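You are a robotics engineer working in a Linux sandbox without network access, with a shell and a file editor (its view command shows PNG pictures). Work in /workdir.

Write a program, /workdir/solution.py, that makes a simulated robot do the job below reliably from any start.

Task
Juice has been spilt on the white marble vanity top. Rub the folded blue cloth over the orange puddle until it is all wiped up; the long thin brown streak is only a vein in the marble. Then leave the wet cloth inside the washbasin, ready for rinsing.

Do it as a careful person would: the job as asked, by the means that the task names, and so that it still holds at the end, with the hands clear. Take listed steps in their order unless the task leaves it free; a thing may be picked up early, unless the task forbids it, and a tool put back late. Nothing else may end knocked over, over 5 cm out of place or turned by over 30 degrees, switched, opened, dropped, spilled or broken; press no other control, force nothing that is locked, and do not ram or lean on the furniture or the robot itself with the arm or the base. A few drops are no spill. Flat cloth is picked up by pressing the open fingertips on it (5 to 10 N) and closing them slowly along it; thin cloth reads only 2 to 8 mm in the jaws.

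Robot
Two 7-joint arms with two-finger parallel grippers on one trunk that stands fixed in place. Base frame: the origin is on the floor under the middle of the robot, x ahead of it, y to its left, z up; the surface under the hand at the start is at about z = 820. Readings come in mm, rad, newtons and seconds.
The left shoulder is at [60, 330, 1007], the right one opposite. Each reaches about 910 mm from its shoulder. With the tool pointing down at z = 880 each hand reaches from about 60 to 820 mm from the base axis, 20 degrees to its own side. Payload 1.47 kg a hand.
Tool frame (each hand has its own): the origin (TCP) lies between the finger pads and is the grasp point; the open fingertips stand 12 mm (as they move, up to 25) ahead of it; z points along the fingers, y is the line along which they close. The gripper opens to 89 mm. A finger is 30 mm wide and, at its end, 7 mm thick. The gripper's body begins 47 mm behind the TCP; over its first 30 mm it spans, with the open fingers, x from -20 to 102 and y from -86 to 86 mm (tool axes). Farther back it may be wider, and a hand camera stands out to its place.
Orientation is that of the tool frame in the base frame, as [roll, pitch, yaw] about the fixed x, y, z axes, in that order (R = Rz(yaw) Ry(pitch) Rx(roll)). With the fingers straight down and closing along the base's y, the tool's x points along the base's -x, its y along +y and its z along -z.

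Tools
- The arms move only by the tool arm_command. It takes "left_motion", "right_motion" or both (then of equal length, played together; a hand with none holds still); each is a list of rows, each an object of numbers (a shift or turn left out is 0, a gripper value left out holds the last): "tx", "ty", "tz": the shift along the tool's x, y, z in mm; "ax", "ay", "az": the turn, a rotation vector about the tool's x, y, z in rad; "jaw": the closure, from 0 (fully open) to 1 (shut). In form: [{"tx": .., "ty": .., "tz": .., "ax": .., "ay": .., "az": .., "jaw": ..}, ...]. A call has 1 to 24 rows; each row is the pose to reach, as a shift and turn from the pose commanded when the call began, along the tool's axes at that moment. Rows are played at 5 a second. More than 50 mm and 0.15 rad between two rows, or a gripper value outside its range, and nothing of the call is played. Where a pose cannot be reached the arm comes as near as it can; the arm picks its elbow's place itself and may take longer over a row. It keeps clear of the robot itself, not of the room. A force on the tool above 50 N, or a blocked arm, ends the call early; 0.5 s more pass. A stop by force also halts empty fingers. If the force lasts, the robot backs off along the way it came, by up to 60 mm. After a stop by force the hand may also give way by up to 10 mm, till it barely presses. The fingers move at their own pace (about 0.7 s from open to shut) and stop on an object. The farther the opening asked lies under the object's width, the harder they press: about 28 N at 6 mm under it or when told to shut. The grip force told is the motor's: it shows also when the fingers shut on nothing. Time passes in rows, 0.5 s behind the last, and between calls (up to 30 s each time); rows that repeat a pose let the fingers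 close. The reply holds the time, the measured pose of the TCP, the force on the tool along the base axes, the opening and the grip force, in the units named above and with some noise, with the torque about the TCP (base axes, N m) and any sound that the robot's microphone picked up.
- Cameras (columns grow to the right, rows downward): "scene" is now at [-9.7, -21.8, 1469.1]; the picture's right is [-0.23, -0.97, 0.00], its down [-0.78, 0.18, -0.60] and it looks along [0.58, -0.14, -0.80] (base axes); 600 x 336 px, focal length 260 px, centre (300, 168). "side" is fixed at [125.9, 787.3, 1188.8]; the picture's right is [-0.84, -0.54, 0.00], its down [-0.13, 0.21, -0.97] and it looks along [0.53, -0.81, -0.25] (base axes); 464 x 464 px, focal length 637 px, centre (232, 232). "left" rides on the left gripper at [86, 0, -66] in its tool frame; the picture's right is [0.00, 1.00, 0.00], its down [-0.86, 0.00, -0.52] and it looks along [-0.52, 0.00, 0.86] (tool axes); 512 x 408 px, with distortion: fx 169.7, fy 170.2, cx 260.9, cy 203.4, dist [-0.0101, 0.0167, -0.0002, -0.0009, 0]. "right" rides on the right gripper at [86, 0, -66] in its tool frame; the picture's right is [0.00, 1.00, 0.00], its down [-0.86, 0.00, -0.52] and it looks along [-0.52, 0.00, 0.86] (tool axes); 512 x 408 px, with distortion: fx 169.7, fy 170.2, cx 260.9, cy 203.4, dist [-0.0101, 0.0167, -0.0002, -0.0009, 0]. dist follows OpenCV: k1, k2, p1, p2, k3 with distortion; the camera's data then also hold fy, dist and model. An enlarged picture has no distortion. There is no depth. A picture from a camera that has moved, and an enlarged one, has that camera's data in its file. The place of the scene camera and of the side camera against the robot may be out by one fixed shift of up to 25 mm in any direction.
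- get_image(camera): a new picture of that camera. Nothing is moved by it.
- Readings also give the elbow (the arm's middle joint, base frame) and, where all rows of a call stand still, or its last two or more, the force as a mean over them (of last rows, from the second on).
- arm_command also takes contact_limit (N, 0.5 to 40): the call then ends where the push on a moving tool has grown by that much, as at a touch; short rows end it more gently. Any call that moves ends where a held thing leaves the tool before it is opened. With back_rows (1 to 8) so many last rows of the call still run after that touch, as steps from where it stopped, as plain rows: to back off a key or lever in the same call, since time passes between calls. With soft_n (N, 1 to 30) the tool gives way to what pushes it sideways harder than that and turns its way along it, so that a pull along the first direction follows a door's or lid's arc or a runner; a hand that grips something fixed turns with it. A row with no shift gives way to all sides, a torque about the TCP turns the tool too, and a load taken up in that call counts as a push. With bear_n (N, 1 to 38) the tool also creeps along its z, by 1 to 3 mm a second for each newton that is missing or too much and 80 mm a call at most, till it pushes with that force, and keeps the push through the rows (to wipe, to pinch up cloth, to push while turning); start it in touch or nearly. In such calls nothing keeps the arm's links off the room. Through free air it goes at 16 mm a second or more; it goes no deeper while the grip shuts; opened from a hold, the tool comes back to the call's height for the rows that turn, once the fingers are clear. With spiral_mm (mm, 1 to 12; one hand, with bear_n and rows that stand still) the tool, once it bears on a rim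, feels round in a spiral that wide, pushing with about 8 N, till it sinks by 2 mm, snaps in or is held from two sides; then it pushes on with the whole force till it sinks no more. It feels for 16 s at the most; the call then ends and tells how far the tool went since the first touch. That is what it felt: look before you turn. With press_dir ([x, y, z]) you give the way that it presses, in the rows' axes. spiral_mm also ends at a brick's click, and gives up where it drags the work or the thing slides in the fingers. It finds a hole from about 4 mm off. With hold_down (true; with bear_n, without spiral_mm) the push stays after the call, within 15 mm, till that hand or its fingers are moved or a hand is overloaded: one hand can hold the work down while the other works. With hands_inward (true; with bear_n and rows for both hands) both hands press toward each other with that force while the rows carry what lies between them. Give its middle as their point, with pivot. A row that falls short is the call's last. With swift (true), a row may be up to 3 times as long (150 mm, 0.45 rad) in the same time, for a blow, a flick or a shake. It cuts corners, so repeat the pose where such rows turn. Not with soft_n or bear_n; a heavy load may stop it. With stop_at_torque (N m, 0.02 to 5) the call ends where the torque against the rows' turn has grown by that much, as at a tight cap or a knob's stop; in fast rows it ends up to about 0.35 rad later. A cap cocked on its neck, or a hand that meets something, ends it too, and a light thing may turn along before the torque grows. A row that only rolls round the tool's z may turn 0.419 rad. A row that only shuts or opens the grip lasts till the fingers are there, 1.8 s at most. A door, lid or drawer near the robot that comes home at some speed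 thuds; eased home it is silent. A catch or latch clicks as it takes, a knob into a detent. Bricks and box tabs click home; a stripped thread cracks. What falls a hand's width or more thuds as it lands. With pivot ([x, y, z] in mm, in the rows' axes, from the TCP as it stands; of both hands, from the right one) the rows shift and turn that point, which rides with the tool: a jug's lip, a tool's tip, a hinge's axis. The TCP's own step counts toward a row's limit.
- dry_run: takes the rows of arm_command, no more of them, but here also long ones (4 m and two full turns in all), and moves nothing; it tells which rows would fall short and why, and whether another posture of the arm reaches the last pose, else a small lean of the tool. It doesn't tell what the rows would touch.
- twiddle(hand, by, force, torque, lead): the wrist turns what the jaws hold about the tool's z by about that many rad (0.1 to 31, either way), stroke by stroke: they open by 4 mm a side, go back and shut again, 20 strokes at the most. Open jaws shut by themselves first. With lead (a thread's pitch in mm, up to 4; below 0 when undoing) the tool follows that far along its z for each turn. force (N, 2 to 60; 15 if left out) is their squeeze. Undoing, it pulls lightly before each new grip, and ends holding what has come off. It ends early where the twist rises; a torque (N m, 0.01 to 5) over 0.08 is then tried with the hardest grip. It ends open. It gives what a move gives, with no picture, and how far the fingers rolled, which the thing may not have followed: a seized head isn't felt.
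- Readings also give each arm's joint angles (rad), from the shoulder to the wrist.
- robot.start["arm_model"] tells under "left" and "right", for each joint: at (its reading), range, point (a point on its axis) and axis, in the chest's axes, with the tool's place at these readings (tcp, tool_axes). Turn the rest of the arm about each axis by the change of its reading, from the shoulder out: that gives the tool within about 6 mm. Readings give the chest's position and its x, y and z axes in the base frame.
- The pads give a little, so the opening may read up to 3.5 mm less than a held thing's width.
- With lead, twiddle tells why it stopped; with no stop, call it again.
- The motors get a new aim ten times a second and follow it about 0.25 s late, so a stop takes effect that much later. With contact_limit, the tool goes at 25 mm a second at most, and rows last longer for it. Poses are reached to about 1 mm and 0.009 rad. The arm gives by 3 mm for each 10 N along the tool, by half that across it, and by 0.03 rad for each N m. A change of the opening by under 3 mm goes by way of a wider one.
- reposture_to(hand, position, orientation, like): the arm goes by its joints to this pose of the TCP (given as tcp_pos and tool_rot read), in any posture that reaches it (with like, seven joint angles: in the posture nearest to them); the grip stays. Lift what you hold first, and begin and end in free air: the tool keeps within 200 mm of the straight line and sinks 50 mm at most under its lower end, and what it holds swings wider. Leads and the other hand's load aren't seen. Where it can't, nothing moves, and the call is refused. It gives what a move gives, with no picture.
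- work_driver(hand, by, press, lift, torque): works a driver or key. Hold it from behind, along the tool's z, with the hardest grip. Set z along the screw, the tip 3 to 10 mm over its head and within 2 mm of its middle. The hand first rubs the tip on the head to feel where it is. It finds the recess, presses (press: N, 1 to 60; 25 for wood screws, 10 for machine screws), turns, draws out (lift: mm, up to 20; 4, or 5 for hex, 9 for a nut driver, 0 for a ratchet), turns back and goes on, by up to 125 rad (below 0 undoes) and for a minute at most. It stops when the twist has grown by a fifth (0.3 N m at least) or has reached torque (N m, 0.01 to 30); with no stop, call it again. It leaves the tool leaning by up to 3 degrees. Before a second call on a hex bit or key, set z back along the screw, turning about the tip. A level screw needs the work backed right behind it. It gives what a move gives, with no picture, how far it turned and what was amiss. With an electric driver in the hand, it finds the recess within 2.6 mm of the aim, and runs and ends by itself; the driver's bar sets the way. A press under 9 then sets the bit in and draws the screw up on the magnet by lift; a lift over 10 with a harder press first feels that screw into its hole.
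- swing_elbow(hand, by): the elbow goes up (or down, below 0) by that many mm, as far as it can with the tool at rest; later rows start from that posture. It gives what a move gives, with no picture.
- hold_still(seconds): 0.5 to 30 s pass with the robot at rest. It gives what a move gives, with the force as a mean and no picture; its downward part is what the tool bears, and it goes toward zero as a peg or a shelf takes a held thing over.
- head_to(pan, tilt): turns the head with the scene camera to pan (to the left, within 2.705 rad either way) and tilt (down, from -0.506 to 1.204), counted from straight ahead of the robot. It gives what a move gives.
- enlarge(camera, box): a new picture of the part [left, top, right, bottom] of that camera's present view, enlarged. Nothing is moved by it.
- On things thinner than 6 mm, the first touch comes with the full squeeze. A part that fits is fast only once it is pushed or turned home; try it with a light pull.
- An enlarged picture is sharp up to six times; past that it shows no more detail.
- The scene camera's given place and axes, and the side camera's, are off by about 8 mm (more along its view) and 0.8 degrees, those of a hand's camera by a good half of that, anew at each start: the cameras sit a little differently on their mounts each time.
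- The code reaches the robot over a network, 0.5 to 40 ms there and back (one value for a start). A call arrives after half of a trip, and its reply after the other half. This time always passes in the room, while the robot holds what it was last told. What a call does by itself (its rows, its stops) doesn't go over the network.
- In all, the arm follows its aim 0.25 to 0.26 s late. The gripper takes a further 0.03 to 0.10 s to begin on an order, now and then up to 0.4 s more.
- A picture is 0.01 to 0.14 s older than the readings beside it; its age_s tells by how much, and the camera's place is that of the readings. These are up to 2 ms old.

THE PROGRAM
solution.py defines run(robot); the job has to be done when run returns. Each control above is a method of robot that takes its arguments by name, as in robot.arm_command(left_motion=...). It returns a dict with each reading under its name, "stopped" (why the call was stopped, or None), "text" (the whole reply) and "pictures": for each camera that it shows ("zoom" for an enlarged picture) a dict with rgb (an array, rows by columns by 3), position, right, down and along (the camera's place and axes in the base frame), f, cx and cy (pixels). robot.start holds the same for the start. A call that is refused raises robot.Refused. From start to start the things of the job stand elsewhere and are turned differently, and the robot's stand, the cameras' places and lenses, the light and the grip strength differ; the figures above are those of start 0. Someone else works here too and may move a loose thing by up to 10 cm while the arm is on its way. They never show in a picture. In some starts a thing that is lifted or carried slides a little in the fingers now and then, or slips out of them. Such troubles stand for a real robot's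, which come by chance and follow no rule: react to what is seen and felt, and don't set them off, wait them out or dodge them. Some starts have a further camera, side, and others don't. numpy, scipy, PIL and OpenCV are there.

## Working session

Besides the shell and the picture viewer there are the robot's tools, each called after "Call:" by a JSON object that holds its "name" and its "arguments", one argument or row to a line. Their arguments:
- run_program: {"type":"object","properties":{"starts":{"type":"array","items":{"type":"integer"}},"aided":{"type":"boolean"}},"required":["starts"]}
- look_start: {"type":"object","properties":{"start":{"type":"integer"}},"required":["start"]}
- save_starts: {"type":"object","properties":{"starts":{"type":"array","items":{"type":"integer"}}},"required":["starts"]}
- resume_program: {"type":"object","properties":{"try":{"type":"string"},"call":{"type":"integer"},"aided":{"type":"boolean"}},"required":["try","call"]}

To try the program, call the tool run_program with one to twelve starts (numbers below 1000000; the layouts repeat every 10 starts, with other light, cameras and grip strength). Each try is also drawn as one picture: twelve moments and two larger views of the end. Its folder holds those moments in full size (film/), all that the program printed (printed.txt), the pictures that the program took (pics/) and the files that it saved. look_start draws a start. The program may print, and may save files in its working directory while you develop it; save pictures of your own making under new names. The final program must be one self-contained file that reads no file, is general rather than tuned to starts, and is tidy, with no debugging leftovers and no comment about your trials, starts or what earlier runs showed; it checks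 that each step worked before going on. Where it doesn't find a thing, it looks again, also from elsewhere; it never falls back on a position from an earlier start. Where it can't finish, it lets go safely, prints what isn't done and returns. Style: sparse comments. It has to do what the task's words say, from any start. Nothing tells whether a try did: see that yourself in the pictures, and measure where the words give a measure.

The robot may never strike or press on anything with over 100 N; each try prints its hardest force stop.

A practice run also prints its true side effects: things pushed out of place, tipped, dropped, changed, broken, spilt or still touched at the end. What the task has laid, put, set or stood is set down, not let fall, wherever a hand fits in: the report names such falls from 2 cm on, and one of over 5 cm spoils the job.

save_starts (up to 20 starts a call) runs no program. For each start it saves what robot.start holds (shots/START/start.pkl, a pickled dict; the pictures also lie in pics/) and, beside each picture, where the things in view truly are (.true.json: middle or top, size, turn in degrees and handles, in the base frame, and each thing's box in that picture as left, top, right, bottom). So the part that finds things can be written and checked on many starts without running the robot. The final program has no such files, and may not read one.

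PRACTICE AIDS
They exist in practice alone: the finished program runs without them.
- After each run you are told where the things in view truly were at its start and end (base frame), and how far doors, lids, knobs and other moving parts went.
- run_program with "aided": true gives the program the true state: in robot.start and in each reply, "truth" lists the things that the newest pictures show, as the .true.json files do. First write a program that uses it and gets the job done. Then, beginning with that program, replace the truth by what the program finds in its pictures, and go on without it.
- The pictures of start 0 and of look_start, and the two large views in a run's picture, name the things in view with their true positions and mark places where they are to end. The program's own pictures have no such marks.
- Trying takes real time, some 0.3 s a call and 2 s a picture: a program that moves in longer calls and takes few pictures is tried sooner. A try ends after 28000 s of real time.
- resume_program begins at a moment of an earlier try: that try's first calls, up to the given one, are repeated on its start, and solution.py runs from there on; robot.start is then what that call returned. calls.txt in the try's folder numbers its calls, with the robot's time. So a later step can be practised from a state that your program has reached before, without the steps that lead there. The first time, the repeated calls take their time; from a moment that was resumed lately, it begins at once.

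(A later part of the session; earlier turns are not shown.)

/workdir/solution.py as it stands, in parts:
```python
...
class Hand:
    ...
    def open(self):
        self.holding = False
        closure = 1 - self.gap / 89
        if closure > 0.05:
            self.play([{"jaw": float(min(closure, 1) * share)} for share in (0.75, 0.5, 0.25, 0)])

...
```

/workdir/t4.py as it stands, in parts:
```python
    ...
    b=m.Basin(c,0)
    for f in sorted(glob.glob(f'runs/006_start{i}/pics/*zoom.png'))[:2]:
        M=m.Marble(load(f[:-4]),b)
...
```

```bash
cd /workdir; md5sum solution.py; ls runs | tail -20; d=$(ls -d runs/016_* | head -1); ls $d $d/film $d/pics; cat $d/printed.txt
```

```text
3ecaa2230f2a1c12b396b54e4b361e5f  solution.py
015_start3711
015_start45688
015_start5422
015_start57399
015_start618401
015_start7133
015_start8844
015_start902348
016_start150993
016_start263154
016_start310
016_start333332
016_start374215
016_start4771
016_start485376
016_start596437
016_start707598
016_start818659
016_start92832
016_start929710
runs/016_start150993:
calls.txt
film
film.png
pics
printed.txt
solution.py

runs/016_start150993/film:
00_0s.png
01_5s.png
02_18s.png
03_24s.png
04_36s.png
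05_43s.png
06_54s.png
07_63s.png
08_77s.png
09_83s.png
10_96s.png
11_96s.png

runs/016_start150993/pics:
000_left.json
000_left.png
000_right.json
000_right.png
000_scene.json
000_scene.png
000_side.json
000_side.png
010_right.json
010_right.png
011_left.json
011_left.png
019_left.json
019_left.png
022_left.json
022_left.png
024_left.json
024_left.png
031_left.json
031_left.png
032_zoom.json
032_zoom.png
039_left.json
039_left.png
050_left.json
050_left.png
051_zoom.json
051_zoom.png
060_left.json
060_left.png
064_left.json
064_left.png
Done: the juice is wiped up and the cloth lies in the basin.
```

```bash
cd /workdir; python3 - <<'E'
import glob,cv2,numpy as np
ds=sorted(glob.glob('runs/016_*'))
ends=[];zs=[]
for d in ds:
    im=cv2.imread(sorted(glob.glob(d+'/film/*.png'))[-1]); h,w=im.shape[:2]
    im=cv2.resize(im,(500,int(500*h/w))); cv2.putText(im,d.split('start')[1],(5,20),0,.7,(0,0,255),2); ends.append(im)
    z=sorted(glob.glob(d+'/pics/*zoom.png'))
    p=[cv2.resize(cv2.imread(k),(250,250)) for k in (z[0],z[-1])]
    p=np.hstack(p); cv2.putText(p,d.split('start')[1],(5,20),0,.7,(0,0,255),2); zs.append(p)
    print(d, open(d+'/printed.txt').read().strip())
H=max(e.shape[0] for e in ends)
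ends=[cv2.copyMakeBorder(e,0,H-e.shape[0],0,0,0) for e in ends]
cv2.imwrite('my/ends16.png',np.vstack([np.hstack(ends[i:i+3]) for i in range(0,12,3)]))
cv2.imwrite('my/zooms16.png',np.vstack([np.hstack(zs[i:i+3]) for i in range(0,12,3)]))
E
grep -n '#' solution.py; wc -l solution.py; for d in runs/015_* runs/016_*; do md5sum < $d/solution.py; done | sort | uniq -c
```

```text
runs/016_start150993 Done: the juice is wiped up and the cloth lies in the basin.
runs/016_start263154 Done: the juice is wiped up and the cloth lies in the basin.
runs/016_start310 Done: the juice is wiped up and the cloth lies in the basin.
runs/016_start333332 Done: the juice is wiped up and the cloth lies in the basin.
runs/016_start374215 Done: the juice is wiped up and the cloth lies in the basin.
runs/016_start4771 Done: the juice is wiped up and the cloth lies in the basin.
runs/016_start485376 Done: the juice is wiped up and the cloth lies in the basin.
runs/016_start596437 Done: the juice is wiped up and the cloth lies in the basin.
runs/016_start707598 Done: the juice is wiped up and the cloth lies in the basin.
runs/016_start818659 Done: the juice is wiped up and the cloth lies in the basin.
runs/016_start92832 Done: the juice is wiped up and the cloth lies in the basin.
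runs/016_start929710 Done: the juice is wiped up and the cloth lies in the basin.
21:HULL = np.array(  # the gripper's body and camera, in tool axes
26:CELL = 2.5  # maps of the top are arrays over GRID, in base x and y
39:# ---- geometry ----
137:# ---- vision ----
244:# ---- robot ----
389:# ---- the job ----
645:                    # hand the cloth over by way of the top, at the spill's place
683 solution.py
     24 3ecaa2230f2a1c12b396b54e4b361e5f  -
```

View /workdir/my/ends16.png

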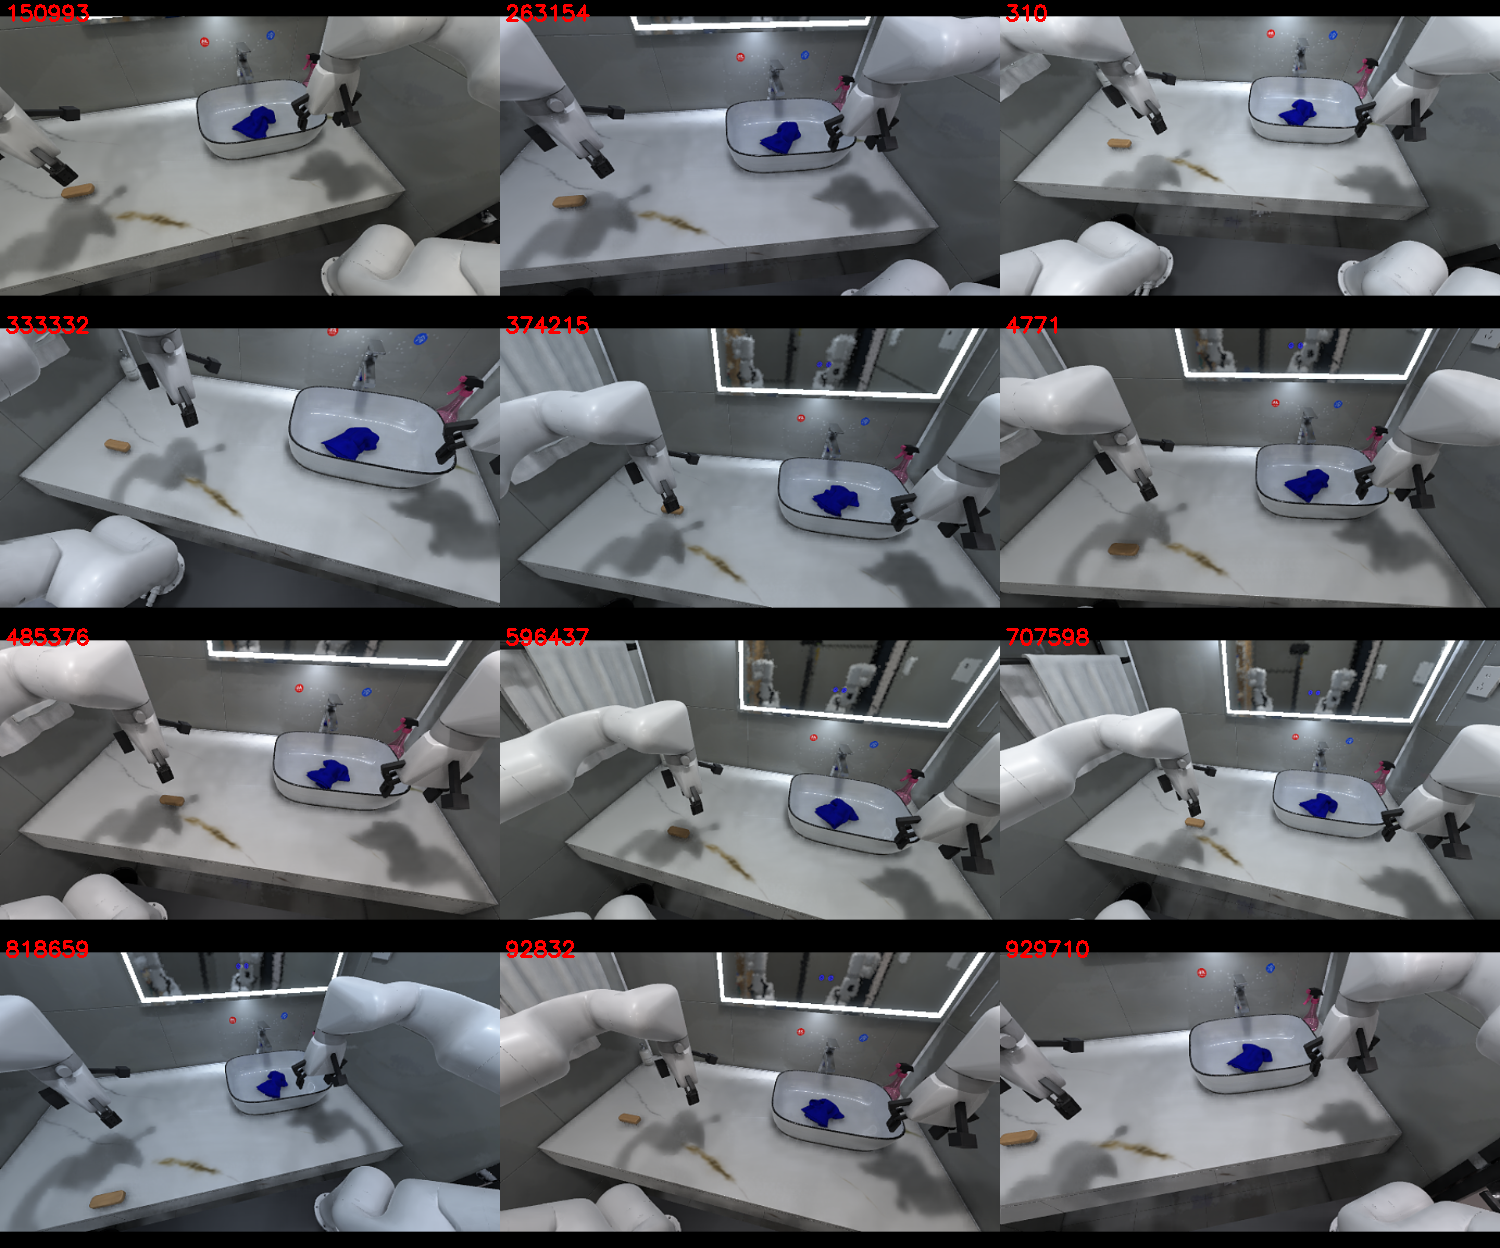

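View /workdir/my/zooms16.png

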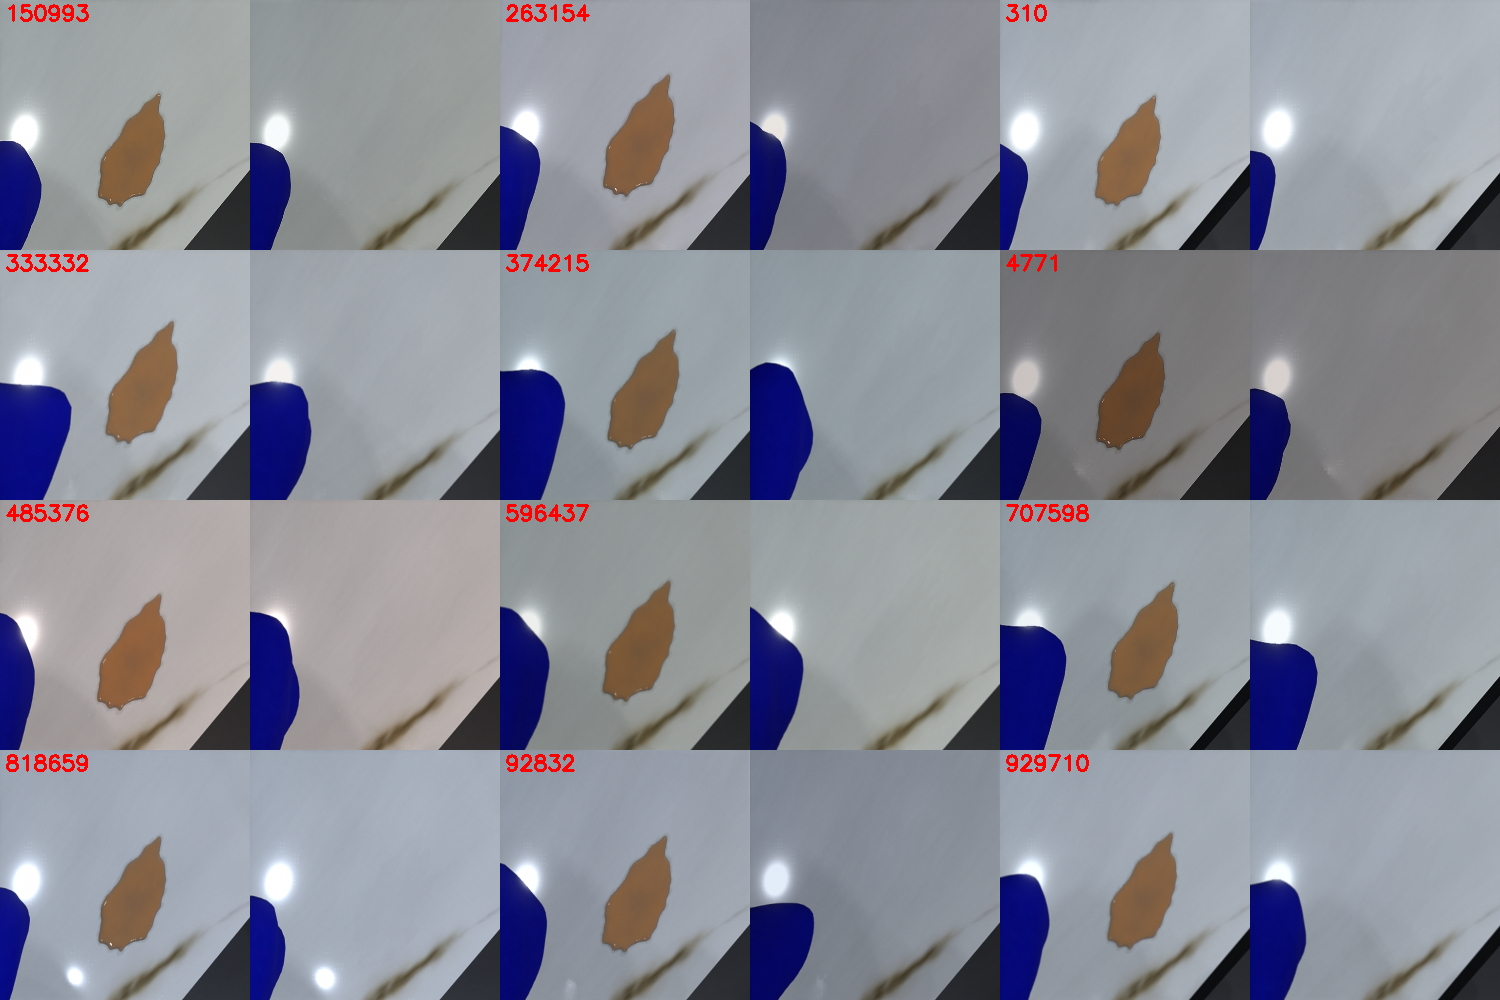

